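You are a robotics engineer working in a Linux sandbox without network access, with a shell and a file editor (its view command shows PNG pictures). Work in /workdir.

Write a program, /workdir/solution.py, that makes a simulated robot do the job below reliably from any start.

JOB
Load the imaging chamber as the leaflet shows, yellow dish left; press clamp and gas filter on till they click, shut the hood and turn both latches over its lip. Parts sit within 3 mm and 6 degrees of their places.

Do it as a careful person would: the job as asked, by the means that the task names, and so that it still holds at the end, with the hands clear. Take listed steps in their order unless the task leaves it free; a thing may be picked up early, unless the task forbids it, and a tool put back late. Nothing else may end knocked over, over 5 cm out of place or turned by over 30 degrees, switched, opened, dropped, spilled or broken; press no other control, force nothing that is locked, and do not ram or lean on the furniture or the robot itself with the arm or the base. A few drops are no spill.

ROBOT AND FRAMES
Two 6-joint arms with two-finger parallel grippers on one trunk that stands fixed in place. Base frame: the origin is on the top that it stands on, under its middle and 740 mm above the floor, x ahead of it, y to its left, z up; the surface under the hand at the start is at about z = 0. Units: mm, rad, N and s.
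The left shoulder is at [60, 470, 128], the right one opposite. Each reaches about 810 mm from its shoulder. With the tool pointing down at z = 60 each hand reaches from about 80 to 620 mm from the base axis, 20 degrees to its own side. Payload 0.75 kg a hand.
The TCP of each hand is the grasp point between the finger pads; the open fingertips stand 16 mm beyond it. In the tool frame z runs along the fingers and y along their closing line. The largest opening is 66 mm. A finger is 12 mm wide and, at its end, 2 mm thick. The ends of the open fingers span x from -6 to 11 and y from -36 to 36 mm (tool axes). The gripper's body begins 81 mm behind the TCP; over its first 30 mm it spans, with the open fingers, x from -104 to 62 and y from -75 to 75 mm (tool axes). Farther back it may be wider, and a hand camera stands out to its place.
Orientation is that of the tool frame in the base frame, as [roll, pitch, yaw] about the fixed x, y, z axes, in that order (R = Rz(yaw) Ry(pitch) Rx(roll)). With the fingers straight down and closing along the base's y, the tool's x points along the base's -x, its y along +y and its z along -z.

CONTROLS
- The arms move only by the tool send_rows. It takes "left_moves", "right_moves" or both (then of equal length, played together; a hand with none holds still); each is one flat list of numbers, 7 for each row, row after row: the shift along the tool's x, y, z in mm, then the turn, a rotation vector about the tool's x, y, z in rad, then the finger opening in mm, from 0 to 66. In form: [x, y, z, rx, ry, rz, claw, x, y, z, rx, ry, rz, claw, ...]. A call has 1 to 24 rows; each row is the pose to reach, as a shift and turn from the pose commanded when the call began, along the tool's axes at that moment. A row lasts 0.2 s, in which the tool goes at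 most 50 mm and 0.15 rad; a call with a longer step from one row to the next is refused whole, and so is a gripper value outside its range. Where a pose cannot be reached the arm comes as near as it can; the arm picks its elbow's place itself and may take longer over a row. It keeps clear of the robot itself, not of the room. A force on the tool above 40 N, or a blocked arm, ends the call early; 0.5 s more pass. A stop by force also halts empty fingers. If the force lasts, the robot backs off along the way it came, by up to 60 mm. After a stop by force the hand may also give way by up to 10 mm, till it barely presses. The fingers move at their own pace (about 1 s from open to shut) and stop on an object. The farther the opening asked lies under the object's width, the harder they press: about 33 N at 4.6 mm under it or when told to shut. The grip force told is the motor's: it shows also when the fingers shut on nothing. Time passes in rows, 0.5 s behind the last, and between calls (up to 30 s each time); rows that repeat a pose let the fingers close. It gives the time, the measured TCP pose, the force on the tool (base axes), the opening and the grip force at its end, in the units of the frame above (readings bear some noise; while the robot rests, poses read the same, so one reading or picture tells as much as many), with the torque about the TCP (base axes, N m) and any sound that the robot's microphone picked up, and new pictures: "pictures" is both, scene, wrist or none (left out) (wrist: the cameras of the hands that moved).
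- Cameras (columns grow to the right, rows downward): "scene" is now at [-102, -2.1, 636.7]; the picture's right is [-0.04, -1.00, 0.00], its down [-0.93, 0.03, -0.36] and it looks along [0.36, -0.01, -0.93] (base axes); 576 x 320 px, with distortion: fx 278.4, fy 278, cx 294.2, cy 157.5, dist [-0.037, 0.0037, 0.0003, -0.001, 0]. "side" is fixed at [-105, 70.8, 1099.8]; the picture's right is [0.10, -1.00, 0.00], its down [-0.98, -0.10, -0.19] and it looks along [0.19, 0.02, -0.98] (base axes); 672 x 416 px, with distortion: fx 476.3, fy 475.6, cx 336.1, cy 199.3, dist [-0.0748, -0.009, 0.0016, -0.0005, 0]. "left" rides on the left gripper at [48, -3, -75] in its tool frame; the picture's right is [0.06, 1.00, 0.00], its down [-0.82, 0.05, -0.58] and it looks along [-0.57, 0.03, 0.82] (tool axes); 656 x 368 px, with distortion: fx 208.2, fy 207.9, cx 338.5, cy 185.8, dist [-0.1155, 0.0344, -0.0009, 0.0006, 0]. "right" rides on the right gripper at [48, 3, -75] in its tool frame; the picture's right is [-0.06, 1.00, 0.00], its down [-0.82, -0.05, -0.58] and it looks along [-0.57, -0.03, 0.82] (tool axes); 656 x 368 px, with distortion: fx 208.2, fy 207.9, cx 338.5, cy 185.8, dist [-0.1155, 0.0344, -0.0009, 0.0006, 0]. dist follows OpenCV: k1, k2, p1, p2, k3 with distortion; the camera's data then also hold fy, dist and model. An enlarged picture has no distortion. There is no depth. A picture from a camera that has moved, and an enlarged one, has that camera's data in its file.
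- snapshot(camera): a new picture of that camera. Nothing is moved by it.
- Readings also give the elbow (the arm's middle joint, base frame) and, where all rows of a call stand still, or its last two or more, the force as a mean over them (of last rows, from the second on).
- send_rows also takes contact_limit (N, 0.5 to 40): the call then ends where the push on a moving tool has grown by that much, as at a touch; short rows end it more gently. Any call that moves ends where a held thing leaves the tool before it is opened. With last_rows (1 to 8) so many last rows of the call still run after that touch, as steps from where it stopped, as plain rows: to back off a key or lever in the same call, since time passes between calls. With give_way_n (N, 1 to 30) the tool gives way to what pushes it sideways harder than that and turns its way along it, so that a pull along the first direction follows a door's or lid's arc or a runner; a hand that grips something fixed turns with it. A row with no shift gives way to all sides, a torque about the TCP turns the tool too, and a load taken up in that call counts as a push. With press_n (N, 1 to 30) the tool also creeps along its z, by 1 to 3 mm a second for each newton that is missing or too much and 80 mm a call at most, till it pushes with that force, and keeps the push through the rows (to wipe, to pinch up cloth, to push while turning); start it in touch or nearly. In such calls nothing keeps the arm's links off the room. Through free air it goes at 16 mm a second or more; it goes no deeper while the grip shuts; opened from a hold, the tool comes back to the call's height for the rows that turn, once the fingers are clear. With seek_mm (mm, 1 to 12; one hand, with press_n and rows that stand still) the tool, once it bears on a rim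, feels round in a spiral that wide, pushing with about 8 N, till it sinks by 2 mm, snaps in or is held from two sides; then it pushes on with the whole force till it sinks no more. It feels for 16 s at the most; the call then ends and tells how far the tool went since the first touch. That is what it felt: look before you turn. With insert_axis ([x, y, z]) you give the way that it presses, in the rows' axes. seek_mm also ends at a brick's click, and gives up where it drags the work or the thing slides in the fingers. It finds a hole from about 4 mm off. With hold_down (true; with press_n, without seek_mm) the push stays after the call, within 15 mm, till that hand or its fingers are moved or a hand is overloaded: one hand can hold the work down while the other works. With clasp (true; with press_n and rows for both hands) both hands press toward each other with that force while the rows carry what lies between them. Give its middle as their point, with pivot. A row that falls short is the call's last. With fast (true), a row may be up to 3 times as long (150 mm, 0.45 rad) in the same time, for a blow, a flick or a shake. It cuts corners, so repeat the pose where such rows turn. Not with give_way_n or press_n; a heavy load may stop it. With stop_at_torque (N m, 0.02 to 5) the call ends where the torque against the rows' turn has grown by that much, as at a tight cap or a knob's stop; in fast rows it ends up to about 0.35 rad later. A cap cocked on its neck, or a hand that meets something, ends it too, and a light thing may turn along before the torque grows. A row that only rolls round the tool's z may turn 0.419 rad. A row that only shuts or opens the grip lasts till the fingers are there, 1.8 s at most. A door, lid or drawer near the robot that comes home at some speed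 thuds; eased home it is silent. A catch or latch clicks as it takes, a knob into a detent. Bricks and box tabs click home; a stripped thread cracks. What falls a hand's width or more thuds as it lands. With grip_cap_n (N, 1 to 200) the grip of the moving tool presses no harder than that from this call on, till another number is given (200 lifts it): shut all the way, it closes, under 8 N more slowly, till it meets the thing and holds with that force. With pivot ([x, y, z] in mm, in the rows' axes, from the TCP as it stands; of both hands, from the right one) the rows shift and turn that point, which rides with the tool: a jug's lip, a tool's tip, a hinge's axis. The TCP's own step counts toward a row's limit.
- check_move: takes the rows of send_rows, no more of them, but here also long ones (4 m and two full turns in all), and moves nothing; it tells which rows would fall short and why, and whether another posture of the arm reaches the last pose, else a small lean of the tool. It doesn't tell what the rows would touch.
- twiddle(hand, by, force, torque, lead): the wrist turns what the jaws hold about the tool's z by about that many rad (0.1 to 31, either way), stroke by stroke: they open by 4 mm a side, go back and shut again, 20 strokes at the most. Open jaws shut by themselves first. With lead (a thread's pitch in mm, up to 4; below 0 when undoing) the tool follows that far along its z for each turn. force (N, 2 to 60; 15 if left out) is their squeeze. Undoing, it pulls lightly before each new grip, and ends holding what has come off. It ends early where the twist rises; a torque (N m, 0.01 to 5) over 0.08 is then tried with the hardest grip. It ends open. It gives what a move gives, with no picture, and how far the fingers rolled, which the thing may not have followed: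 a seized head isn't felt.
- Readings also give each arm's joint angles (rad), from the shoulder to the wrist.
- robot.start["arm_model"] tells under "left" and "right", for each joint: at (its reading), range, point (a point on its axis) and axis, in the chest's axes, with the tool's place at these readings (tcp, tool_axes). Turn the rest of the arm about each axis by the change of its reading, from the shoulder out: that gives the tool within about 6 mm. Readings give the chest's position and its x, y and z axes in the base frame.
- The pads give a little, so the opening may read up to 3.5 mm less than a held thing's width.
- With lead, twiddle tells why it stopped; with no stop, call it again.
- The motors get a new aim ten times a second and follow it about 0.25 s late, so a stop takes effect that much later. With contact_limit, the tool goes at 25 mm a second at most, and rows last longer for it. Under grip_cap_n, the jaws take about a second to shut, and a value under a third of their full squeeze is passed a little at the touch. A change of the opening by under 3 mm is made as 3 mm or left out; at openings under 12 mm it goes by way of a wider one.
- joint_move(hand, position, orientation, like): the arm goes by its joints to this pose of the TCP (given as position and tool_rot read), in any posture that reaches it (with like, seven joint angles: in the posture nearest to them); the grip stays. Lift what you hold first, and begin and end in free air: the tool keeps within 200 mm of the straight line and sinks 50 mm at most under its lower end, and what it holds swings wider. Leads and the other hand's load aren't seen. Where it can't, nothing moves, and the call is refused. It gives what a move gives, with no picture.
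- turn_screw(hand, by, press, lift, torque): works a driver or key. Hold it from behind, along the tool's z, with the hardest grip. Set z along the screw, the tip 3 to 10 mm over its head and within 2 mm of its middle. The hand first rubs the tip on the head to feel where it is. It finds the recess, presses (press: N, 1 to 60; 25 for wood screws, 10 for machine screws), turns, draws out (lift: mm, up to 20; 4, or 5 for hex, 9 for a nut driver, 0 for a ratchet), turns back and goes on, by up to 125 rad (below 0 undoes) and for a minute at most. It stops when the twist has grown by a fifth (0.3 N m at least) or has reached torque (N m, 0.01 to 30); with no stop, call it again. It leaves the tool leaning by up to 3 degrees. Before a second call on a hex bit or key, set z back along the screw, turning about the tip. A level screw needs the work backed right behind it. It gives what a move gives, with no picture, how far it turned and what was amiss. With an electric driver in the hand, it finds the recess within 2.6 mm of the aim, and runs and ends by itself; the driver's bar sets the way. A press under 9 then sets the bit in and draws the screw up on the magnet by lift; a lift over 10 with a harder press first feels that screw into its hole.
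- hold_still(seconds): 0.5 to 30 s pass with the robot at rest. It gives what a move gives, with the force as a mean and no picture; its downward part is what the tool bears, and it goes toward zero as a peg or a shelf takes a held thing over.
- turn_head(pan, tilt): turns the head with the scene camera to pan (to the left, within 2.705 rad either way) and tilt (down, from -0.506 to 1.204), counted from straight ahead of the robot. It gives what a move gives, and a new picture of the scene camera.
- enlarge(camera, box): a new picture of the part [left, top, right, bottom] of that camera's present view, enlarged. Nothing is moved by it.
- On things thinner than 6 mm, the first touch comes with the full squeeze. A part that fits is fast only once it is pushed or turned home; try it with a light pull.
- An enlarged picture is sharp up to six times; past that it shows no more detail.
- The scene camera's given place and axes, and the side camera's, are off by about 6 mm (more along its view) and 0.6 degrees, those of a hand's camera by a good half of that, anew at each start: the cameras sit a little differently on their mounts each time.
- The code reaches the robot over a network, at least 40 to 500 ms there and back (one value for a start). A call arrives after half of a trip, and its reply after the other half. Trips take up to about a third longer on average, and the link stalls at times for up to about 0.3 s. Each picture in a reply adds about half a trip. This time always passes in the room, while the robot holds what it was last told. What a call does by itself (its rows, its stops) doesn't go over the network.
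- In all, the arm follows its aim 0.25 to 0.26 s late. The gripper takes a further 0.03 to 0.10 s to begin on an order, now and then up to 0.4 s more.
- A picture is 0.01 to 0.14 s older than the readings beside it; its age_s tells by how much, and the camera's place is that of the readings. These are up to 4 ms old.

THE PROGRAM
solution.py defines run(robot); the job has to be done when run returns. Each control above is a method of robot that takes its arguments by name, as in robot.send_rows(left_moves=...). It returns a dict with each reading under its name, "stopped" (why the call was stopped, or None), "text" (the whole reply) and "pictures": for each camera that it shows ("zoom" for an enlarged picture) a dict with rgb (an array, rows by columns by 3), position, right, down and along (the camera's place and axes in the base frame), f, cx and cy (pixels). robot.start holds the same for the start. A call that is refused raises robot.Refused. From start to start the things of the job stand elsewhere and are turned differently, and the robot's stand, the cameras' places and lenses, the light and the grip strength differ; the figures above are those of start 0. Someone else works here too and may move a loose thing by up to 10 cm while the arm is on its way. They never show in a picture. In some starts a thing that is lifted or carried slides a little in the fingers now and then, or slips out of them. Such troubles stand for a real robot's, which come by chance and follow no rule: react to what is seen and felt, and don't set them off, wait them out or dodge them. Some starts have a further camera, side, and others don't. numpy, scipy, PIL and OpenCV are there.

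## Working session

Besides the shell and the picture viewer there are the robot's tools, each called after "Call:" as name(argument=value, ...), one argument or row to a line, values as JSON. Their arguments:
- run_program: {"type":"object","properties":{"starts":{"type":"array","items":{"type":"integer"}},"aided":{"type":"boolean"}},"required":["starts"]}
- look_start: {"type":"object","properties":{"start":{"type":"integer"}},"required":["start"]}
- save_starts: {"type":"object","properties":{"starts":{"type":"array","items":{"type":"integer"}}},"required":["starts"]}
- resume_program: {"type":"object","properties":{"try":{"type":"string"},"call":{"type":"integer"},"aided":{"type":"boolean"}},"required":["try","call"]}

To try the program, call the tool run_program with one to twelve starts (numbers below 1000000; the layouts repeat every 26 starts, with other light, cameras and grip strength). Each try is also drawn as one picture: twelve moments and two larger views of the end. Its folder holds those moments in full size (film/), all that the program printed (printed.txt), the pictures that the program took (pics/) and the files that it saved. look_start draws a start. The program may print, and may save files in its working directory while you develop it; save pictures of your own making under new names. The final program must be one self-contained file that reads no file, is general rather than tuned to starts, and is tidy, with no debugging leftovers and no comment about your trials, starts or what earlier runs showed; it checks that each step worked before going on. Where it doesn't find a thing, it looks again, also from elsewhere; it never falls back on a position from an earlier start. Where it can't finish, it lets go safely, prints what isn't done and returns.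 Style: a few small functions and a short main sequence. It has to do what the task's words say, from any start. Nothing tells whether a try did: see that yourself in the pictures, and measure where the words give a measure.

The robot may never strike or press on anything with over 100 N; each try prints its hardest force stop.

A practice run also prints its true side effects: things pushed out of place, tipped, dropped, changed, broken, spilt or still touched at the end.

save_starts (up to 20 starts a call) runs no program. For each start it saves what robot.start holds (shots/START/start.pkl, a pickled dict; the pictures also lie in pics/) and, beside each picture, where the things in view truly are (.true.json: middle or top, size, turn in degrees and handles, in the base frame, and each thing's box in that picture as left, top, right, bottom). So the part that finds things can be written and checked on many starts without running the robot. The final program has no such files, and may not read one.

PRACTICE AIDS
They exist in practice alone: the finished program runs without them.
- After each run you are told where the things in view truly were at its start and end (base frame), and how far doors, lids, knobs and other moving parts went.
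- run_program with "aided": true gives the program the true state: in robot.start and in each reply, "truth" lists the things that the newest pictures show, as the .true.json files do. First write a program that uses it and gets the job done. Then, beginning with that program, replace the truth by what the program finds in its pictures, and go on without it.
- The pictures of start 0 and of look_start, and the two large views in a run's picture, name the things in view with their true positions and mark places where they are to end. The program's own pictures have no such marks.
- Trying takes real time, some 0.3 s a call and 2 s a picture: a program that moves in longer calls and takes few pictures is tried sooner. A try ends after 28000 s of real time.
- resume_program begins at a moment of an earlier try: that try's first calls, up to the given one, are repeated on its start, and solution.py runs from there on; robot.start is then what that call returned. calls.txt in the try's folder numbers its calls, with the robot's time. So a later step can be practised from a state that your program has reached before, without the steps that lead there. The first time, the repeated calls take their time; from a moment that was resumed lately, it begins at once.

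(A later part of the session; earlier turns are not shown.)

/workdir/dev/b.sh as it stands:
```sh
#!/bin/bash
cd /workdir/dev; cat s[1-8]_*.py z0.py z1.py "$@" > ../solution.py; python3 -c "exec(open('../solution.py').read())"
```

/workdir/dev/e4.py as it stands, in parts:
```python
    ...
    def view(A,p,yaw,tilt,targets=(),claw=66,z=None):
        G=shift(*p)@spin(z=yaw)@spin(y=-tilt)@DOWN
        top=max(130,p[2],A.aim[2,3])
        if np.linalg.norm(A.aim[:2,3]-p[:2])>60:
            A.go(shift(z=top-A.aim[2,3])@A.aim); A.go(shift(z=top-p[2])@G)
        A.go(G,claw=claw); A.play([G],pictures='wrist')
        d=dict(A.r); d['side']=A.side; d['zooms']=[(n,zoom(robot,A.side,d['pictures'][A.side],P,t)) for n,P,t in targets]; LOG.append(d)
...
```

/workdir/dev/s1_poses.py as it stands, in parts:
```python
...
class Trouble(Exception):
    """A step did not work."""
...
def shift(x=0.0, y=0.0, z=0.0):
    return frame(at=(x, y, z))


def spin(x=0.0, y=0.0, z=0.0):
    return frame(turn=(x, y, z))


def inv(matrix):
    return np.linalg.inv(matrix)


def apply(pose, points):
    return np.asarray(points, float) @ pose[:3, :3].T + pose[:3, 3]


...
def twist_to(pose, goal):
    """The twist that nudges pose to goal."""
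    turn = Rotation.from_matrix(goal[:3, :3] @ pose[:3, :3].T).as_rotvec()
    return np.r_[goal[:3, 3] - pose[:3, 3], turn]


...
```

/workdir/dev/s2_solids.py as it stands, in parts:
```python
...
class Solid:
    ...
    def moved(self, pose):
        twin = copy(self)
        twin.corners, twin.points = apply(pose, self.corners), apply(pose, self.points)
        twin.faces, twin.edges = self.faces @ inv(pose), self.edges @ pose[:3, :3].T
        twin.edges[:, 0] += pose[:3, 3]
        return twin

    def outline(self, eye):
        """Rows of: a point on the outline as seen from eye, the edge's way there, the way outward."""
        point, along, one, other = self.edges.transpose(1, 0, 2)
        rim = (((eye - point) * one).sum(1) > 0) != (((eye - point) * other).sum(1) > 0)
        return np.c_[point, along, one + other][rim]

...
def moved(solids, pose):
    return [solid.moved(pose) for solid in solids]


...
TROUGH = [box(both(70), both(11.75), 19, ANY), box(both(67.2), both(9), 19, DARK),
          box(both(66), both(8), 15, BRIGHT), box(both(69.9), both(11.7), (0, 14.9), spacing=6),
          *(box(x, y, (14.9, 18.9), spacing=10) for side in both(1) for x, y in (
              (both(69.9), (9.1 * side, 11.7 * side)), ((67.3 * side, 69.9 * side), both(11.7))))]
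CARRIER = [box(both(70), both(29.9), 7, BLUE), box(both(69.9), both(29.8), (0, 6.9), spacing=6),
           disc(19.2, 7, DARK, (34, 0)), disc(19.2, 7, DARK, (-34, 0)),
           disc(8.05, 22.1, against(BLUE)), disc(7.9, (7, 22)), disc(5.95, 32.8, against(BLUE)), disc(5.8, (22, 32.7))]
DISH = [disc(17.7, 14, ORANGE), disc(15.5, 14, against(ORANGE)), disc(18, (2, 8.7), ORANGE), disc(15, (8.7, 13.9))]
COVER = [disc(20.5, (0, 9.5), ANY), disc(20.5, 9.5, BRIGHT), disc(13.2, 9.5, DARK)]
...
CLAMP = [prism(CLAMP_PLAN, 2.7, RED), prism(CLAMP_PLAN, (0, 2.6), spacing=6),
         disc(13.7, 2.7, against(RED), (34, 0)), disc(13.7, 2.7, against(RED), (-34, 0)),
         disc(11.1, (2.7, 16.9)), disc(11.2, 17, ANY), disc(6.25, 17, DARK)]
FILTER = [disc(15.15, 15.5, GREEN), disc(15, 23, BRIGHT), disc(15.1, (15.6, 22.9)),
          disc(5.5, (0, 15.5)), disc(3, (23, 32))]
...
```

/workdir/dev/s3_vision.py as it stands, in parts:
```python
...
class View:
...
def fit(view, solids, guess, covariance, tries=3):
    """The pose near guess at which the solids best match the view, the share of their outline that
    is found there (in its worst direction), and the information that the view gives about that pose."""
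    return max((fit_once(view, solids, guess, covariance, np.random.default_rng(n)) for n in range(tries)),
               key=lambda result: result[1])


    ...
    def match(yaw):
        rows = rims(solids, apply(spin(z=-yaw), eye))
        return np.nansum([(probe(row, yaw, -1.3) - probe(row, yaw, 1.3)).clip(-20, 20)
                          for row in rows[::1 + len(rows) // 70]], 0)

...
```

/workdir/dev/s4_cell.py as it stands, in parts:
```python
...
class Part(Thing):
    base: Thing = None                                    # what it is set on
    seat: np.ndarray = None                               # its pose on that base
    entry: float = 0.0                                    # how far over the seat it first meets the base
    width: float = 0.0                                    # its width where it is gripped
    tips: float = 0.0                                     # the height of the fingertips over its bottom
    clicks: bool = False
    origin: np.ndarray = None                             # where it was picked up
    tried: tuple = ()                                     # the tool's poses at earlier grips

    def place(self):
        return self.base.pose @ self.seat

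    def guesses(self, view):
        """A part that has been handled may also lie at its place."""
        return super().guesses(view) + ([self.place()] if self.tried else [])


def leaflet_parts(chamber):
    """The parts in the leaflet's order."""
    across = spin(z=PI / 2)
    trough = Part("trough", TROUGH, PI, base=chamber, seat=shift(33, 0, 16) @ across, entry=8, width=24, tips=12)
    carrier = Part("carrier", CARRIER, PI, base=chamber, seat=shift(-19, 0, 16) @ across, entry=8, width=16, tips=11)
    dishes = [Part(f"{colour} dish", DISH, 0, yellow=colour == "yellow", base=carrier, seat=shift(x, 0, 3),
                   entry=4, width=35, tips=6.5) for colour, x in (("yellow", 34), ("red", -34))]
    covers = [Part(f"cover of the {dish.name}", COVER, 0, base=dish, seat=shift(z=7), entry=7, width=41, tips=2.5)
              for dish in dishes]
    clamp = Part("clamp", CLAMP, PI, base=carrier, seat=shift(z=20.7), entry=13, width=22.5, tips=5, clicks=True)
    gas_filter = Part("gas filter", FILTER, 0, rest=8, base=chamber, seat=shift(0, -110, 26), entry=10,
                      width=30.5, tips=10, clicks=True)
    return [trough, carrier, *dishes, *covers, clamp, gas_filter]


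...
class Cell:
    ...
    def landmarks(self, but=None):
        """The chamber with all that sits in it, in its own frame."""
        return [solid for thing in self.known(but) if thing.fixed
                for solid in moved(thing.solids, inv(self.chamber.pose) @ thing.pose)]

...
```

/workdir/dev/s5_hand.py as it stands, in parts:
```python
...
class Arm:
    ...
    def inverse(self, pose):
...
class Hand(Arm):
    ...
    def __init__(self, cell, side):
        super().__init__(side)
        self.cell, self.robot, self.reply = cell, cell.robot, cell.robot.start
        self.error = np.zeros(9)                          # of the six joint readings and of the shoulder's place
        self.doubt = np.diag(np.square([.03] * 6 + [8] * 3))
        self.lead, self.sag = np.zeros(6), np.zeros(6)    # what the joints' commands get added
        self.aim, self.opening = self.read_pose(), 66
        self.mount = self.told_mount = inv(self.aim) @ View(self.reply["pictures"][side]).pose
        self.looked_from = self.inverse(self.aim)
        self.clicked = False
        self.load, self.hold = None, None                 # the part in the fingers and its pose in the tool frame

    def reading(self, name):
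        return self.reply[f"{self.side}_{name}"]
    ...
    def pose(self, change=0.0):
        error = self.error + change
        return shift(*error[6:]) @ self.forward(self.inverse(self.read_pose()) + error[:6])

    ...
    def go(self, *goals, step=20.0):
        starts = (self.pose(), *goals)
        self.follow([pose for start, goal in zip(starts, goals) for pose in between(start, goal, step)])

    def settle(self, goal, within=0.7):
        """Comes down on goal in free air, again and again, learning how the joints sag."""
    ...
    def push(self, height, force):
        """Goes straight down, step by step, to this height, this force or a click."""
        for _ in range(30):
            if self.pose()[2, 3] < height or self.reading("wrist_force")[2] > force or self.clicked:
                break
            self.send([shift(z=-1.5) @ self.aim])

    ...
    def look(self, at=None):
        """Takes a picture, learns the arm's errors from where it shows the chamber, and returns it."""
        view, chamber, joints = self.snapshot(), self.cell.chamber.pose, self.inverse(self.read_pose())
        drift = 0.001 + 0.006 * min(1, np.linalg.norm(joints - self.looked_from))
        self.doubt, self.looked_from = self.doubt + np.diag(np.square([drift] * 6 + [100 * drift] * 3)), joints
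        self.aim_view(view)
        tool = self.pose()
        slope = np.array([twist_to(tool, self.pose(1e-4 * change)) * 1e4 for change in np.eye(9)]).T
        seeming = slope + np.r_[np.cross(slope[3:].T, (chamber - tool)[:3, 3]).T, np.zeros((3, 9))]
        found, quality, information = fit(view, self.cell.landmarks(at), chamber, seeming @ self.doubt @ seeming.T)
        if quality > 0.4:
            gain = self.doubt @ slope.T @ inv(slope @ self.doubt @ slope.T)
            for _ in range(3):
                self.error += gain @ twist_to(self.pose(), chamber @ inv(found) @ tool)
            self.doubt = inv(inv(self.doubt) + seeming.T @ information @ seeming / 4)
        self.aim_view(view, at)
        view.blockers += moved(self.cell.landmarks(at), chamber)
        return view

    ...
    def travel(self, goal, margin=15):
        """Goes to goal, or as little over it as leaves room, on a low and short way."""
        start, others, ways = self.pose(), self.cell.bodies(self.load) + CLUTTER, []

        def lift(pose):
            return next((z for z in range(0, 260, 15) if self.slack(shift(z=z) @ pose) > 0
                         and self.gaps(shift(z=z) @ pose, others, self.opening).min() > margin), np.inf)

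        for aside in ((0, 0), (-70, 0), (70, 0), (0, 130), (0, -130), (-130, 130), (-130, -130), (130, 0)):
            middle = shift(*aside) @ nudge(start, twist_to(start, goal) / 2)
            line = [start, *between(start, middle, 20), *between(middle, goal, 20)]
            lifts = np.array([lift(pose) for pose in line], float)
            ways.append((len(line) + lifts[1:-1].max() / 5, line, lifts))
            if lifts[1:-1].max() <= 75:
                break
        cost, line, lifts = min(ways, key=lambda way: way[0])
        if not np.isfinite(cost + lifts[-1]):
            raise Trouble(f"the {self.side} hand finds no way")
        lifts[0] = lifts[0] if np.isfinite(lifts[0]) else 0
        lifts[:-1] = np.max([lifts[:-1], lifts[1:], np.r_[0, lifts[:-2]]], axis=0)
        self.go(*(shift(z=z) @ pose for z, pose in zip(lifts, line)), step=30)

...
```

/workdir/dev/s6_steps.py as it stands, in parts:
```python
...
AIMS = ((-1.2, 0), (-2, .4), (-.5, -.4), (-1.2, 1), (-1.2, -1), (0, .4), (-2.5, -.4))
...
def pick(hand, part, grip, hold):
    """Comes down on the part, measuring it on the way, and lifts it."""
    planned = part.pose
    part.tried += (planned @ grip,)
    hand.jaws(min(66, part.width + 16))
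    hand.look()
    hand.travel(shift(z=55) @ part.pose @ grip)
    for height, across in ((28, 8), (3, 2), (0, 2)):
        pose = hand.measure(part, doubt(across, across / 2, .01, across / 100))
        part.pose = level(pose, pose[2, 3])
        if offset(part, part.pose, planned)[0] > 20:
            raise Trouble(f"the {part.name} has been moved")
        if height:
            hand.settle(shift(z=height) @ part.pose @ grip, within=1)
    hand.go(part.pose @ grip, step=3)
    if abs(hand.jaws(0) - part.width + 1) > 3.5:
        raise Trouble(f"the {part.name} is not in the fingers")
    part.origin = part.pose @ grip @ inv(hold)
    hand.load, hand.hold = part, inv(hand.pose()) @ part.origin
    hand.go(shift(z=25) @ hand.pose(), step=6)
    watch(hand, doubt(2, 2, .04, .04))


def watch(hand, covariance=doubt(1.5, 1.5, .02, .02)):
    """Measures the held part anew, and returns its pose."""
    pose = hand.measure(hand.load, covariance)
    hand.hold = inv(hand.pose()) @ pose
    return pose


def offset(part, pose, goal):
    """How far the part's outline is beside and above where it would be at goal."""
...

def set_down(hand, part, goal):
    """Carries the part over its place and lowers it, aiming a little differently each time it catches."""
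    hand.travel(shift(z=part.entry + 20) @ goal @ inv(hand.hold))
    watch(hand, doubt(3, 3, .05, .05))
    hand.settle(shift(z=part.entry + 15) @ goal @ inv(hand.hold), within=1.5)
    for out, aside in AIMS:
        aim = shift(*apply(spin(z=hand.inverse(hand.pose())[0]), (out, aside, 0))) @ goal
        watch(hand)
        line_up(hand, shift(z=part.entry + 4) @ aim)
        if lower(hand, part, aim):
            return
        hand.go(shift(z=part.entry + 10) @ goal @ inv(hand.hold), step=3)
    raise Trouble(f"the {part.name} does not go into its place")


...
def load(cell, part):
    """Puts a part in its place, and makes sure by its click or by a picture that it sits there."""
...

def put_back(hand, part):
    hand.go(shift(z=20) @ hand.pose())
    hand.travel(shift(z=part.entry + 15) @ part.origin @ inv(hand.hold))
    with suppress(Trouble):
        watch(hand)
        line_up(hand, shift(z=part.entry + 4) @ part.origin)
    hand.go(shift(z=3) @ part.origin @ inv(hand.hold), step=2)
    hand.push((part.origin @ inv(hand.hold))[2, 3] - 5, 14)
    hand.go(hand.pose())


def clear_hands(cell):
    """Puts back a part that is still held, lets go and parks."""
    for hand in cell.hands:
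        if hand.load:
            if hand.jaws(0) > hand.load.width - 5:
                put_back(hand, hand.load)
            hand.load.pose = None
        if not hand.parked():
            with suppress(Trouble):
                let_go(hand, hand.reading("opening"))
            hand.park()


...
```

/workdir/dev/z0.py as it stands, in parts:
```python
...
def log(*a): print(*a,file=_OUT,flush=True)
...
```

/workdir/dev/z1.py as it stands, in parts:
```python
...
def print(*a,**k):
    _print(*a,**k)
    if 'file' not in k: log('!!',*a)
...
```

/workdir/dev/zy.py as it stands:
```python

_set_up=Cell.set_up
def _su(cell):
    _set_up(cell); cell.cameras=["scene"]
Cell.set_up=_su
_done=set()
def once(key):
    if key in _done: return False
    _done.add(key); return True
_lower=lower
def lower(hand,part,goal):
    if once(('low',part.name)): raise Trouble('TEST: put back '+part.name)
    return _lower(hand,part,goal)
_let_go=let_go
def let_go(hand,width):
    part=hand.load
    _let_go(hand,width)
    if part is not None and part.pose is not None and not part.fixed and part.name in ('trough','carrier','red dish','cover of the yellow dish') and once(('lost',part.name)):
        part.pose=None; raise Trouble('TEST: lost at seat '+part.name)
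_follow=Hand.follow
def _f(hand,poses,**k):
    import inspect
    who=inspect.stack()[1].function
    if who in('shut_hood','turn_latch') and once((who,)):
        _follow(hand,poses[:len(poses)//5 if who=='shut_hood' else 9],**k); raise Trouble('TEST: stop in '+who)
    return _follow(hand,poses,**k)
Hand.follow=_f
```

```bash
cd /workdir; grep -n "load gas" runs/034_start33/log.txt | head -2; sed -n '/>> load gas filter/,$p' runs/034_start33/log.txt | cut -c1-170 | grep -v "look err" | head -110
```

```text
1800:>> load gas filter
1888:>> load gas filter
>> load gas filter
    fit 465 FILTER q=0.74 n=48 d=[-0.2 -0.1 -0. ] [-0. -0.  0.]
>> plan_grip gas filter
   plan right yaw 75.0 lean -0.0 [ 0.7  2.5 26. ] seat yaw 90.0 1.2s
>> pick gas filter
right t=1326 rows 1 at [ 249.1 -463.6  259.6] F [-2.3  0.2 -2.4] open 46.2 
right t=1326 rows 1 at [ 249.1 -463.6  259.6] F [-2.   0.6 -2.6] open 46.2 
    fit 466 marks q=0.69 n=784 d=[-1.7  3.   1.2] [ 0.2 -0.3  0. ]
right t=1332 rows 22 at [ 370.1 -165.    90. ] F [-6.7 -8.2  0.5] open 46.2 
right t=1333 rows 1 at [ 370.2 -164.9   90.1] F [-7.7 -7.7 -0.2] open 46.2 
    fit 467 marks q=0.57 n=68 d=[ 5.5 -3.6  2.1] [ 0.1 -0.3 -0.3]
    fit 468 FILTER q=0.78 n=45 d=[-1.1  2.9 -4. ] [-0.1  0.  -0. ]
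>> offset gas filter
   offset 3.09 -3.99 [-1.1  2.9 -4. ] [ 0.  0. -0.]
right t=1336 rows 10 at [ 368.8 -160.5   59.1] F [0.9 0.4 4.1] open 46.2 
  settled miss [ 0.4 -0.7 -1.1] [-0.3  0.  -0.1] sag [ -0.7 -19.   -5.6   0.5  -1.4  -2.9]
right t=1337 rows 1 at [ 368.7 -160.6   58.9] F [-0.1  0.5  4.6] open 46.2 
    fit 469 marks q=0.75 n=37 d=[ 2.3 -1.3  1.3] [ 0.1 -0.1 -0.2]
    fit 470 FILTER q=0.76 n=45 d=[-1.6  1.4 -0.9] [-0.2  0.  -0. ]
>> offset gas filter
   offset 5.01 -4.88 [-2.6  4.3 -4.9] [ 0.  0. -0.]
right t=1340 rows 9 at [ 366.9 -159.7   31.7] F [-0.2  0.9  4.7] open 46.2 
  settled miss [ 0.7 -0.1  0.4] [-0.1  0.   0.1] sag [ -1.3 -18.4  -7.3   0.    0.2  -3.7]
right t=1340 rows 1 at [ 366.8 -159.8   31.6] F [0.8 0.1 4.6] open 46.2 
    fit 471 marks q=0.37 n=12 d=[-0.  -0.2 -0.6] [-0.   0.1 -0. ]
    fit 472 FILTER q=0.78 n=45 d=[ 0.1  0.2 -0.6] [0. 0. 0.]
>> offset gas filter
   offset 5.12 -5.53 [-2.5  4.5 -5.5] [ 0.  0. -0.]
right t=1342 rows 3 at [ 367.5 -159.9   28.8] F [0.6 1.1 4.9] open 46.2 
right t=1343 rows 1 at [ 367.2 -160.2   27.7] F [1.5 3.7 5.6] open 29.1 
right t=1345 rows 6 at [ 368.  -159.9   53.2] F [ 0.9  1.3 -7.9] open 29.1 
right t=1346 rows 1 at [ 368.2 -159.8   53.4] F [ 1.   1.3 -6.6] open 29.1 
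    fit 473 marks q=0.43 n=55 d=[ 1.2 -0.9  0.5] [ 0.  -0.1 -0. ]
    fit 474 FILTER q=0.61 n=34 d=[-0.2  0.5 -0.2] [ 1.1 -0.2 -0. ]
>> set_down gas filter
right t=1349 rows 12 at [217.7 -90.1  83.5] F [0.3 0.  4.8] open 29.1 
right t=1350 rows 1 at [217.6 -90.3  83.4] F [0.8 0.6 3.7] open 29.1 
    fit 475 marks q=0.75 n=448 d=[-8.5  2.3 -7.5] [-0.5  0.5  0.7]
    fit 476 FILTER q=0.60 n=34 d=[ 0.   0.4 -0.3] [0.6 0.2 0. ]
    fit 477 FILTER q=0.60 n=34 d=[-0.1  0.5 -0.4] [0.8 0.4 0. ]
right t=1353 rows 7 at [217.3 -89.2  77.7] F [-0.2  0.   4.3] open 29.1 
  settled miss [ 0.  -0.1 -1. ] [-0.1  0.2 -0.1] sag [ -1.9 -17.   -7.8   1.5   0.8  -4.1]
right t=1354 rows 1 at [217.2 -89.3  77.5] F [ 0.  -0.5  3.4] open 29.1 
    fit 478 marks q=0.67 n=433 d=[ 0.2  0.3 -0.4] [ 0.1 -0.1 -0.1]
    fit 479 FILTER q=0.75 n=34 d=[-0.   0.1 -0.2] [0.1 0.  0. ]
>> line_up
right t=1356 rows 7 at [216.5 -90.5  67. ] F [-0.6  1.1  4.2] open 29.1 
  settled miss [ 0.4  0.1 -1.1] [-0.  -0.1  0.1] sag [ -1.9 -15.9  -7.5   0.5  -0.7  -4.3]
right t=1357 rows 1 at [216.5 -90.5  66.9] F [ 0.  -0.4  4.2] open 29.1 
    fit 480 marks q=0.70 n=409 d=[0.1 0.1 0. ] [ 0.1 -0.1 -0.1]
    fit 481 FILTER q=0.67 n=34 d=[-0.1 -0.1  0.1] [-0.   0.1 -0. ]
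>> offset gas filter
   offset 0.40 1.36 [-0.4 -0.2  1.4] [-0.1  0.3  0. ]
!! TEST: put back gas filter
right t=1358 rows 1 at [216.5 -90.7  66.8] F [-0.1 -0.7  4.2] open 29.1 
>> put_back gas filter
right t=1359 rows 3 at [216.5 -88.4  86.2] F [ 0.8  3.4 -5.3] open 29.1 
right t=1362 rows 12 at [ 366.6 -162.1   67.7] F [-7.3 -8.3  1. ] open 29.1 
right t=1363 rows 1 at [ 366.7 -162.    67.8] F [-6.7 -7.1  2. ] open 29.1 
    fit 482 marks q=0.44 n=50 d=[-0.4  1.5  3. ] [ 0.3  0.1 -0.1]
    fit 483 FILTER q=0.61 n=34 d=[-0.   0.1 -0. ] [0.1 0.  0. ]
>> line_up
right t=1366 rows 9 at [ 367.3 -161.9   40.9] F [-1.1 -1.7  3.4] open 29.1 
right t=1368 rows 7 at [ 368.8 -159.7   42.3] F [0.7 1.4 4.1] open 29.1 
right t=1370 rows 6 at [ 367.7 -161.4   41.8] F [1.1 0.5 4.2] open 29.1 
right t=1372 rows 6 at [ 367.7 -160.1   42.5] F [0.6 0.9 5.2] open 29.1 
  settled miss [-0.3 -0.2 -0.2] [-0.2  0.2 -0.1] sag [  1.1 -15.2 -11.4   0.9   5.8  -0.5]
right t=1372 rows 1 at [ 367.6 -160.2   42.3] F [1.2 0.6 4.3] open 29.1 
    fit 484 marks q=0.91 n=29 d=[0.4 0.7 0.9] [ 0.1 -0.1  0. ]
    fit 485 FILTER q=0.61 n=34 d=[-0.1 -0.1  0.1] [-0.2  0.1  0. ]
>> offset gas filter
   offset 0.65 -0.85 [-0.2 -0.6 -0.9] [-0.1  0.1  0.1]
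right t=1375 rows 7 at [ 368.6 -159.6   37.8] F [ 1.8  0.4 15. ] open 29.1 
right t=1376 rows 2 at [ 368.1 -160.1   37.8] F [3.  1.8 8.8] open 29.1 
>> let_go
right t=1377 rows 1 at [ 367.8 -160.1   36.9] F [0.6 1.4 3.2] open 38.1 
right t=1379 rows 6 at [ 367.3 -159.1   61.2] F [ 1.9  1.5 -6.5] open 38.1 
right t=1384 rows 22 at [ 244.6 -468.8  265.2] F [ 1.1  1.1 -6.1] open 38.1 
>> load gas filter
    fit 486 FILTER q=0.09 n=48 d=[ 2.4 -0.9  0.3] [ 0.  0. -0.]
    fit 487 FILTER q=0.14 n=48 d=[1.4 5.5 0.3] [-0.  0. -0.]
    fit 488 FILTER q=0.06 n=49 d=[ 2.9 -0.3  0. ] [-0.  0. -0.]
    fit 489 FILTER q=0.05 n=49 d=[ 2.5  0.4 -0. ] [-0.  0. -0.]
    fit 490 FILTER q=0.21 n=49 d=[-0.4 -2.3 -0. ] [ 0. -0.  0.]
    fit 491 FILTER q=0.16 n=49 d=[-1.4  4.6 -0.2] [-0. -0.  0.]
left t=1389 rows 1 at [254.5 469.5 258.7] F [-1.2 -0.7 -1.7] open 66.1 
left t=1395 rows 27 at [389.3  70.6 176.1] F [-9.9 12.  -3.9] open 66.1 
left t=1396 rows 1 at [389.3  70.5 176. ] F [-8.  10.4 -3.1] open 66.1 
    fit 492 marks q=0.65 n=455 d=[-0.4  0.7  0.3] [ 0.1  0.1 -0.2]
    fit 493 FILTER q=0.28 n=48 d=[-1.  -1.2  0.2] [-0.  0. -0.]
    fit 494 FILTER q=0.11 n=46 d=[ 0.7 -1.3  0.3] [0. 0. 0.]
    fit 495 FILTER q=0.10 n=46 d=[-0.1 -0.5  0.2] [-0.  0. -0.]
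    fit 496 FILTER q=0.15 n=13 d=[0.7 0.9 0.1] [-0.  0.  0.]
    fit 497 FILTER q=0.01 n=46 d=[ 1.1 -0.6 -0. ] [0. 0. 0.]
    fit 498 FILTER q=0.00 n=0 d=[0. 0. 0.] [0. 0. 0.]
left t=1403 rows 24 at [246.3 469.5 265.2] F [ 7.  -1.1  4. ] open 66.1 
right t=1405 rows 1 at [ 251.4 -464.9  260.9] F [0.  0.1 1.1] open 66.1 
right t=1412 rows 25 at [390.4 -72.7 189.7] F [-11.9 -14.8  -7.2] open 66.1 
right t=1412 rows 1 at [390.4 -72.7 189.7] F [-11.6 -14.5  -6.1] open 66.1 
    fit 499 marks q=0.74 n=495 d=[ 0.3 -1.4 -0.2] [-0.2  0.   0.1]
    fit 500 FILTER q=0.11 n=48 d=[0.1 0.4 0. ] [-0. -0. -0.]
    fit 501 FILTER q=0.11 n=46 d=[ 0.5 -0.1 -0.1] [ 0.  0. -0.]
    fit 502 FILTER q=0.24 n=24 d=[1.1 0.5 0. ] [-0.  0. -0.]
    fit 503 FILTER q=0.09 n=46 d=[ 1.1  0.2 -0.1] [0. 0. 0.]
    fit 504 FILTER q=0.15 n=48 d=[-1.9 -0.2  0.1] [ 0. -0. -0.]
    fit 505 FILTER q=0.12 n=48 d=[-0.3  2.   0.1] [-0. -0.  0.]
right t=1420 rows 24 at [ 246.7 -470.3  263.6] F [6.3 1.7 4.5] open 66.1 
left t=1421 rows 1 at [253.7 470.2 259.6] F [-0.8 -0.6  1.6] open 66.1 
left t=1425 rows 16 at [282.6 260.3 131.9] F [-5.   6.6 -1. ] open 66.1 
left t=1426 rows 1 at [282.6 259.9 131.9] F [-5.3  5.7 -1.2] open 66.1 
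```

```bash
cd /workdir; cat > dev/mm.py <<'E'
import sys,cv2,numpy as np
ims=[]
for a in sys.argv[2:]:
    r,n=a.split(':'); ims.append(cv2.resize(cv2.imread(f'/workdir/runs/{r}/fit_{int(n):03d}.jpg'),(820,460),interpolation=cv2.INTER_AREA))
c=int(sys.argv[1])
while len(ims)%c: ims.append(np.zeros_like(ims[0]))
cv2.imwrite('/workdir/pics/m.png',np.vstack([np.hstack(ims[i:i+c]) for i in range(0,len(ims),c)]))
E
python3 dev/mm.py 2 034_start34:462 034_start34:464 034_start34:465 034_start33:467 034_start33:469 034_start33:482
```

```text
(no output)
```

View /workdir/pics/m.png

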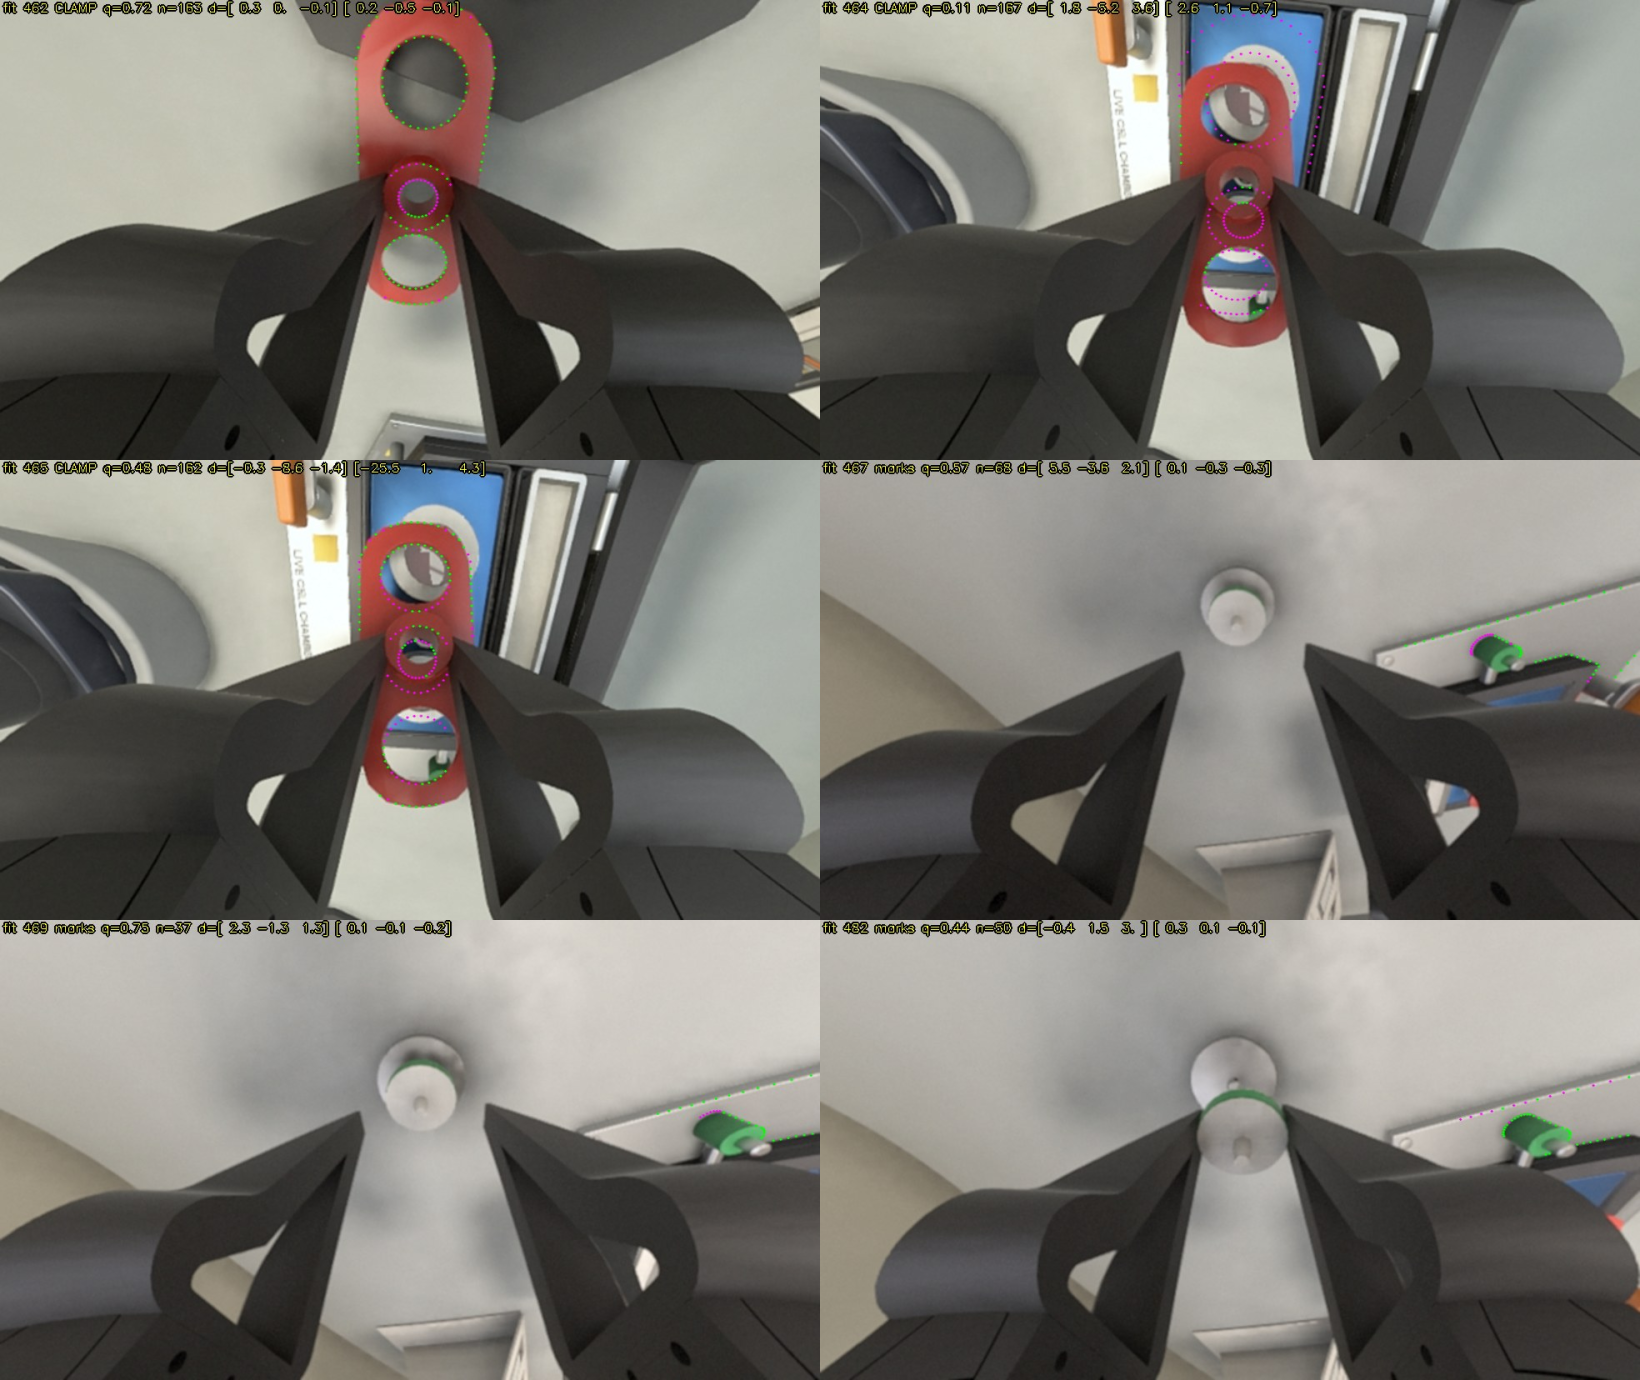

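```bash
cd /workdir; cat > dev/sl.py <<'E'
import sys,re,glob,numpy as np
for d in sys.argv[1:]:
    try: L=open(d+'/log.txt').read().split('\n')
    except Exception: continue
    held=False; out=[]; n=0; last=''
    for i,l in enumerate(L):
        m=re.match(r'(left|right) t=.* open ([\d.]+)',l)
        if l.startswith('>> set_down') or l.startswith('>> line_up') or l.startswith('>> lower') or l.startswith('>> pick') or l.startswith('>> let_go') or l.startswith('>> load'): last=l[3:11]
        if m: op=float(m[2])
        if 'left the tool' in l: out.append('SLIPOUT@%d'%i)
        m=re.match(r'\s+fit (\d+) (\w+) q=([\d.]+) n=(\d+) d=\[(.*)\] \[(.*)\]',l)
        W=dict(TROUGH=24,CARRIER=16,DISH=35,COVER=41,CLAMP=22.5,FILTER=30.5)
        if m and m[2] in W and last[:4] in('set_','line','lowe','pick') and op<W[m[2]]+3:
            t,r=(np.array(x.split(),float) for x in (m[5],m[6])); n+=1
            if np.linalg.norm(t)>2.5 or np.linalg.norm(r)>3.5: out.append('%s#%s@%s q%s %s %s'%(m[2],m[1],last[:4],m[3],t,r))
    print(d.split('/')[-1],n,*out,sep='\n      ' if out else ' ')
E
python3 dev/sl.py runs/02[5-9]_* runs/03*_*
```

```text
025_start1 31
025_start2
      11
      TROUGH#68@pick q0.87 [ 2.9 -0.1 -0.4] [-0.3  0.  -0.4]
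025_start3 41
025_start4 42
026_start1 0
027_start1
      59
      SLIPOUT@191
      SLIPOUT@192
027_start2
      54
      COVER#157@pick q0.52 [-2.5 -0.2  0.4] [-0.7  0.1 -0. ]
      COVER#158@pick q0.52 [-2.5 -0.2  0.4] [-0.8  0.2 -0.3]
027_start5
      50
      CLAMP#192@lowe q0.35 [-0.1  1.5  4.8] [ 1.1 -0.1 -0.1]
      CLAMP#193@lowe q0.71 [0.  2.6 1. ] [11.   0.5  0.3]
027_start6 41
027_start7 50
028_start27 82
029_start27 76
030_start8 218
030_start9 210
031_start10 42
031_start11 0
031_start12 38
031_start26 39
031_start29 39
031_start30 39
032_start11
      43
      COVER#154@pick q0.69 [-4.4  0.1  0.6] [ 0.8  0.3 -0.1]
032_start31 40
032_start32 41
032_start37
      43
      COVER#126@pick q0.55 [-6.2  0.4  0.6] [ 0.3 -0.7  0.2]
      COVER#127@pick q0.57 [-6.3  0.4  0.6] [ 0.4 -0.6  0.9]
033_start11
      38
      TROUGH#31@pick q0.95 [ 1.1 -1.6 -2.6] [0.4 0.6 0. ]
      COVER#129@pick q0.64 [-4.5  0.5  0.6] [0.1 0.4 0. ]
      COVER#153@set_ q0.64 [ 0.  -0.2 -2.9] [-0.7  0.5 -0.1]
033_start63 42
034_start33
      113
      COVER#342@pick q0.65 [-3.1  0.8  0.6] [ 0.1 -0.3  0. ]
034_start34
      103
      COVER#389@pick q0.49 [-3.   1.9  0.3] [-0.1  0.  -0. ]
      COVER#390@pick q0.47 [-3.   2.   0.3] [ 0.   0.2 -0.2]
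      CLAMP#464@set_ q0.11 [ 1.8 -5.2  3.6] [ 2.6  1.1 -0.7]
      CLAMP#465@set_ q0.48 [-0.3 -8.6 -1.4] [-25.5   1.    4.3]
```

```bash
cd /workdir; grep -n -E " 14(2[7-9]|3[0-9]|4[01])\.[0-9]" runs/034_start34/calls.txt | cut -c1-400 | head -14; python3 dev/mm.py 2 034_start34:452 034_start34:456 034_start34:458 034_start34:460
```

```text
850:850 1427.8 s send_rows
851:851 1429.7 s send_rows
852:852 1430.7 s send_rows
853:853 1436.9 s send_rows
854:854 1438.7 s send_rows
855:855 1439.6 s send_rows
```

View /workdir/pics/m.png

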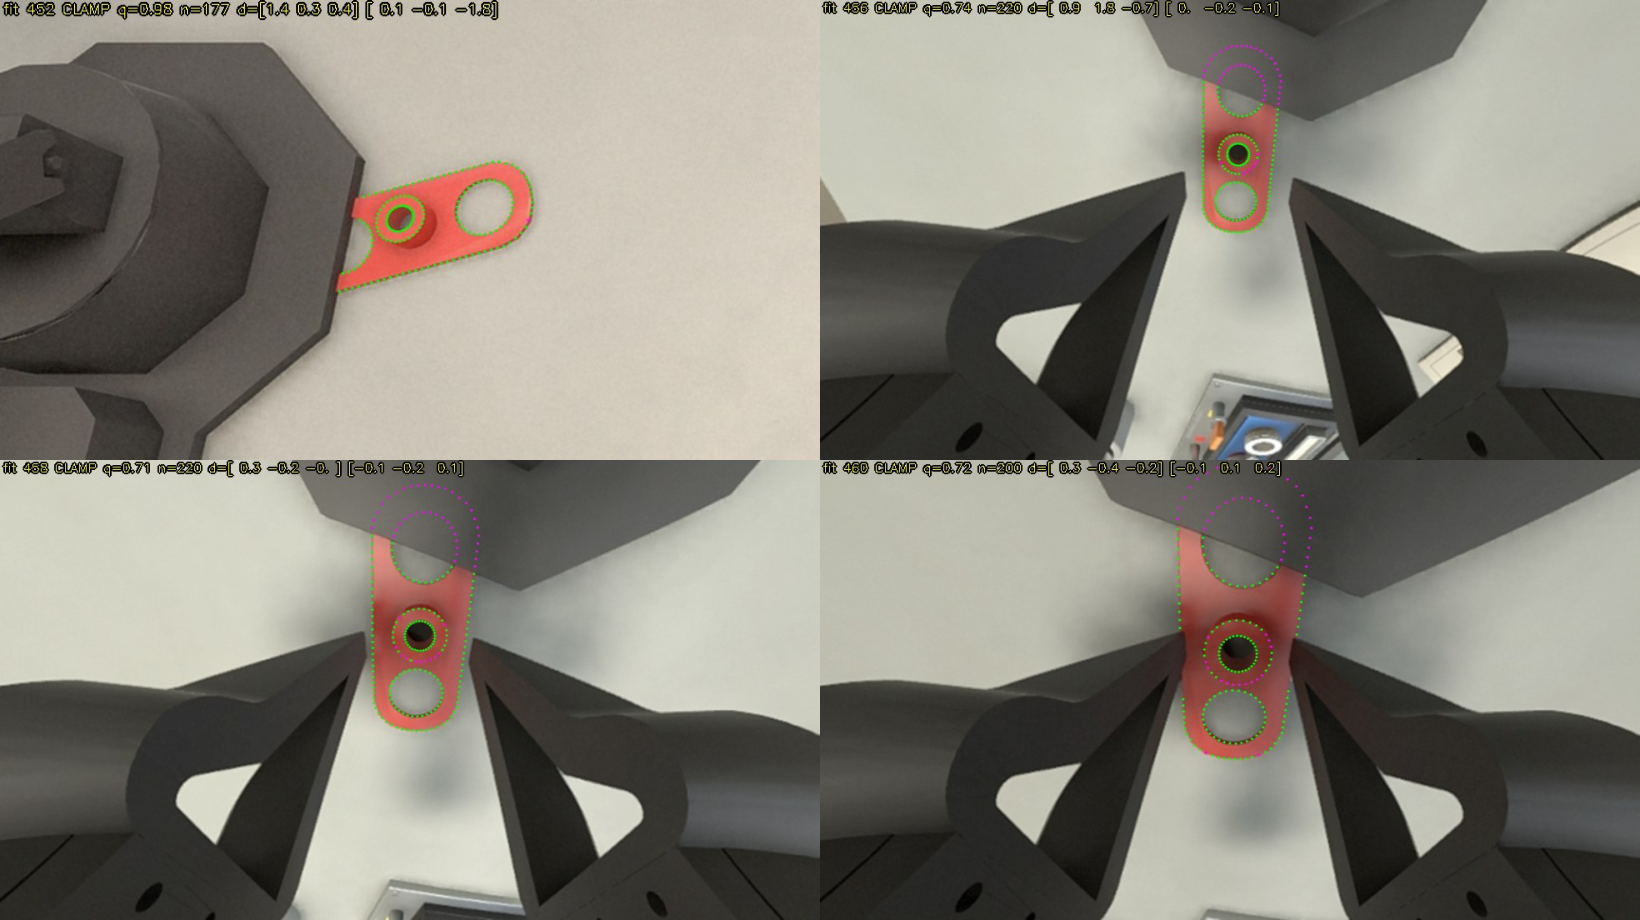

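```bash
cd /workdir; grep -B32 -A3 "fit 126 COVER" runs/032_start37/log.txt | cut -c1-170 | grep -v "look err"; python3 - <<'E'
import pickle
s=pickle.load(open('/workdir/shots/0/start.pkl','rb'))
for j in s['arm_model']['left']['joints'] if 'joints' in s['arm_model']['left'] else [s['arm_model']['left']]: print(j)
E
```

```text
right t=405 rows 1 at [ 260.5 -454.5  256.9] F [-0.4  0.  -2. ] open 57.4 
    fit 118 marks q=0.62 n=1012 d=[-1.  2.  3.] [ 0.2 -0.   0. ]
right t=411 rows 20 at [ 258.7 -173.9   72.8] F [-5.1 -9.3 -0.3] open 57.4 
right t=412 rows 1 at [ 258.9 -173.6   73. ] F [-4.  -8.3  0.8] open 57.4 
    fit 119 marks q=0.63 n=686 d=[ 0.7 -0.7 -0.5] [-0.4 -0.2  0.2]
    fit 120 COVER q=0.86 n=102 d=[-0.7  0.8 -3.2] [ 0.  -0.  -0.3]
>> offset cover of the yellow dish
   offset 1.06 -3.18 [-0.7  0.8 -3.2] [ 0.   0.  -0.3]
right t=415 rows 9 at [ 258.1 -172.8   44.8] F [0.4 2.  5. ] open 57.4 
  settled miss [-0.1 -0.7 -1.5] [-0.1 -0.1  0.1] sag [  1.3 -16.3  -4.8  -2.3  -2.1  -0.2]
right t=416 rows 1 at [ 258.  -173.    44.6] F [0.8 1.  4.6] open 57.4 
    fit 121 marks q=0.62 n=661 d=[ 0.3 -0.3  0.2] [-0. -0. -0.]
    fit 122 COVER q=0.90 n=102 d=[0.  0.3 0.1] [ 0. -0. -0.]
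>> offset cover of the yellow dish
   offset 1.24 -3.05 [-0.7  1.  -3.1] [ 0.   0.  -0.3]
right t=420 rows 9 at [ 258.5 -172.5   19.1] F [2.3 2.1 4.8] open 57.4 
  settled miss [-0.5 -0.7 -0.7] [0. 0. 0.] sag [  1.1 -16.7  -2.7  -2.   -3.8  -0.9]
right t=420 rows 1 at [ 258.4 -172.7   18.9] F [1.4 1.4 4.1] open 57.4 
    fit 123 marks q=0.64 n=513 d=[ 0.4 -0.6 -0.2] [ 0.  -0.1 -0.1]
    fit 124 COVER q=0.84 n=102 d=[-0.1  0.3  0.2] [ 0.1 -0.  -0. ]
>> offset cover of the yellow dish
   offset 1.60 -2.82 [-0.8  1.4 -2.8] [ 0.   0.  -0.3]
right t=423 rows 3 at [ 257.7 -173.1   15.3] F [4.4 5.2 7.7] open 57.5 
right t=424 rows 1 at [ 251.6 -172.1   15.5] F [-4.9 -3.6 10. ] open 39.4 
right t=427 rows 6 at [ 251.1 -173.1   40.7] F [ 0.5 -0.9 -8.5] open 39.4 
right t=428 rows 1 at [ 251.2 -172.9   41.1] F [ 1.5 -0.7 -8.1] open 39.4 
    fit 125 marks q=0.56 n=557 d=[-0.3  0.2 -0. ] [-0.1  0.   0.1]
    fit 126 COVER q=0.55 n=85 d=[-6.2  0.4  0.6] [ 0.3 -0.7  0.2]
    fit 127 COVER q=0.57 n=86 d=[-6.3  0.4  0.6] [ 0.4 -0.6  0.9]
>> set_down cover of the yellow dish
right t=433 rows 17 at [202.7  67.4  81.5] F [ -5.  -22.2  -2.3] open 39.4 
{'at': [0.26389, -0.28449, 0.0, 1.62769, -0.00122, 1.812, 0.2618], 'range': [[-3.05433, 3.05433], [-1.81514, 1.22173], [0.0, 0.0], [0.03491, 3.10669], [-3.05433, 3.05433], [-1.8326, 2.19911], [-3.05433, 3.05433]], 'point': [[60.0, 470.0, -48.0], [60.0, 470.0, 0.0], [60.0, 470.0, 0.0], [33.9, 477.0, 304.7], [222.0, 426.2, 349.8], [316.1, 400.8, 372.4], [314.7, 401.3, 267.6]], 'axis': [[0.0, 0.0, -1.0], [0.2608, 0.9654, 0.0], [0.0, 0.0, 0.0], [0.2608, 0.9654, 0.0], [-0.9405, 0.2541, -0.2256], [0.2606, 0.9655, 0.0011], [0.0128, -0.0046, 0.9999]], 'slides': [False, False, False, False, False, False, False], 'tcp': [313.6, 401.7, 172.6], 'tool_axes':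 [[-0.9999, 0.001, 0.012], [0.0011, 1.0, 0.0046], [-0.012, 0.0046, -0.9999]]}
```

```bash
cd /workdir/dev; python3 - <<'E'
def sub(f,a,b):
    s=open(f).read(); assert s.count(a)==1,(f,a,s.count(a)); open(f,'w').write(s.replace(a,b))
sub('s4_cell.py','''    origin: np.ndarray = None                             # where it was picked up
''','')
sub('s4_cell.py','entry=7, width=41, tips=2.5)','entry=7, width=41, tips=3)')
sub('s5_hand.py','''        self.load, self.hold = None, None                 # the part in the fingers and its pose in the tool frame
''','''        self.load, self.hold = None, None                 # the part in the fingers and its pose in the tool frame
        self.taken = None                                 # the tool's pose, the hold and the errors at the pick
''')
sub('s5_hand.py','''        found, quality, information = fit(view, self.cell.landmarks(at), chamber, seeming @ self.doubt @ seeming.T)
        if quality > 0.4:
            gain = self.doubt @ slope.T @ inv(slope @ self.doubt @ slope.T)
            for _ in range(3):
                self.error += gain @ twist_to(self.pose(), chamber @ inv(found) @ tool)
''','''        marks = self.cell.landmarks(at)
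        found, quality, information = fit(view, marks, chamber, seeming @ self.doubt @ seeming.T)
        if quality > 0.4 and len(outline(view, marks, found)[0]) > 100:
            gain = self.doubt @ slope.T @ inv(slope @ self.doubt @ slope.T)
            for _ in range(3):
                self.error = self.error + gain @ twist_to(self.pose(), chamber @ inv(found) @ tool)
''')
sub('s5_hand.py','''        view.blockers += moved(self.cell.landmarks(at), chamber)''','''        view.blockers += moved(marks, chamber)''')
sub('s5_hand.py','''            lifts = np.array([lift(pose) for pose in line], float)''','''            lifts = np.array([0, *map(lift, line[1:])], float)''')
sub('s5_hand.py','''        lifts[0] = lifts[0] if np.isfinite(lifts[0]) else 0
''','')
sub('s6_steps.py','''    part.origin = part.pose @ grip @ inv(hold)
    hand.load, hand.hold = part, inv(hand.pose()) @ part.origin
''','''    hand.load, hand.hold = part, inv(hand.pose()) @ part.pose @ grip @ inv(hold)
    hand.taken = hand.pose(), hand.hold, hand.error
''')
sub('s6_steps.py','''    hand.hold = inv(hand.pose()) @ pose
    return pose
''','''    hand.hold = inv(hand.pose()) @ pose
    if hand.hold[:3, 2] @ hand.taken[1][:3, 2] < np.cos(0.25):
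        raise Trouble(f"the {hand.load.name} has turned in the fingers")
    return pose
''')
sub('s6_steps.py','''def set_down(hand, part, goal):''','''def aims_at(hand, goal):
    outward = spin(z=hand.inverse(hand.pose())[0])
    return [shift(*apply(outward, (out, aside, 0))) @ goal for out, aside in AIMS]


def set_down(hand, part, goal):''')
sub('s6_steps.py','''    for out, aside in AIMS:
        aim = shift(*apply(spin(z=hand.inverse(hand.pose())[0]), (out, aside, 0))) @ goal
''','''    for aim in aims_at(hand, goal):
''')
s=open('s6_steps.py').read()
a=s.index('def put_back'); b=s.index('def clear_hands')
s=s[:a]+'''def put_back(hand, part):
    """Stands the part down where it was picked up, with the arm as it was then."""
    with suppress(Trouble):
        hand.go(shift(z=20) @ hand.pose())
    tool, first_hold, hand.error = hand.taken
    tool = shift(*(tool @ (first_hold - hand.hold))[:3, 3]) @ tool
    hand.travel(shift(z=45) @ tool)
    for aim in aims_at(hand, tool):
        hand.settle(shift(z=part.entry + 4) @ aim)
        hand.push(tool[2, 3] - 3, 12)
        if hand.pose()[2, 3] < tool[2, 3] + 3:
            break
    hand.go(hand.pose())


'''+s[b:]
open('s6_steps.py','w').write(s)
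E
grep -n "origin" s*.py; sed -i "s/if once(('low',part.name)): raise/if part.name in ('trough','red dish','clamp','gas filter') and once(('low',part.name)): raise/; s/part.name in ('trough','carrier','red dish','cover of the yellow dish') and once/part.name in () and once/" zy.py; ./b.sh zy.py
```

```text
s1_poses.py:52:    """The pose shifted by twist[:3] and turned about its own origin by twist[3:], in outer axes."""
s6_steps.py:8:    """The tool's pose with its fingertips at a pose's origin, leaning about its closing line."""
```

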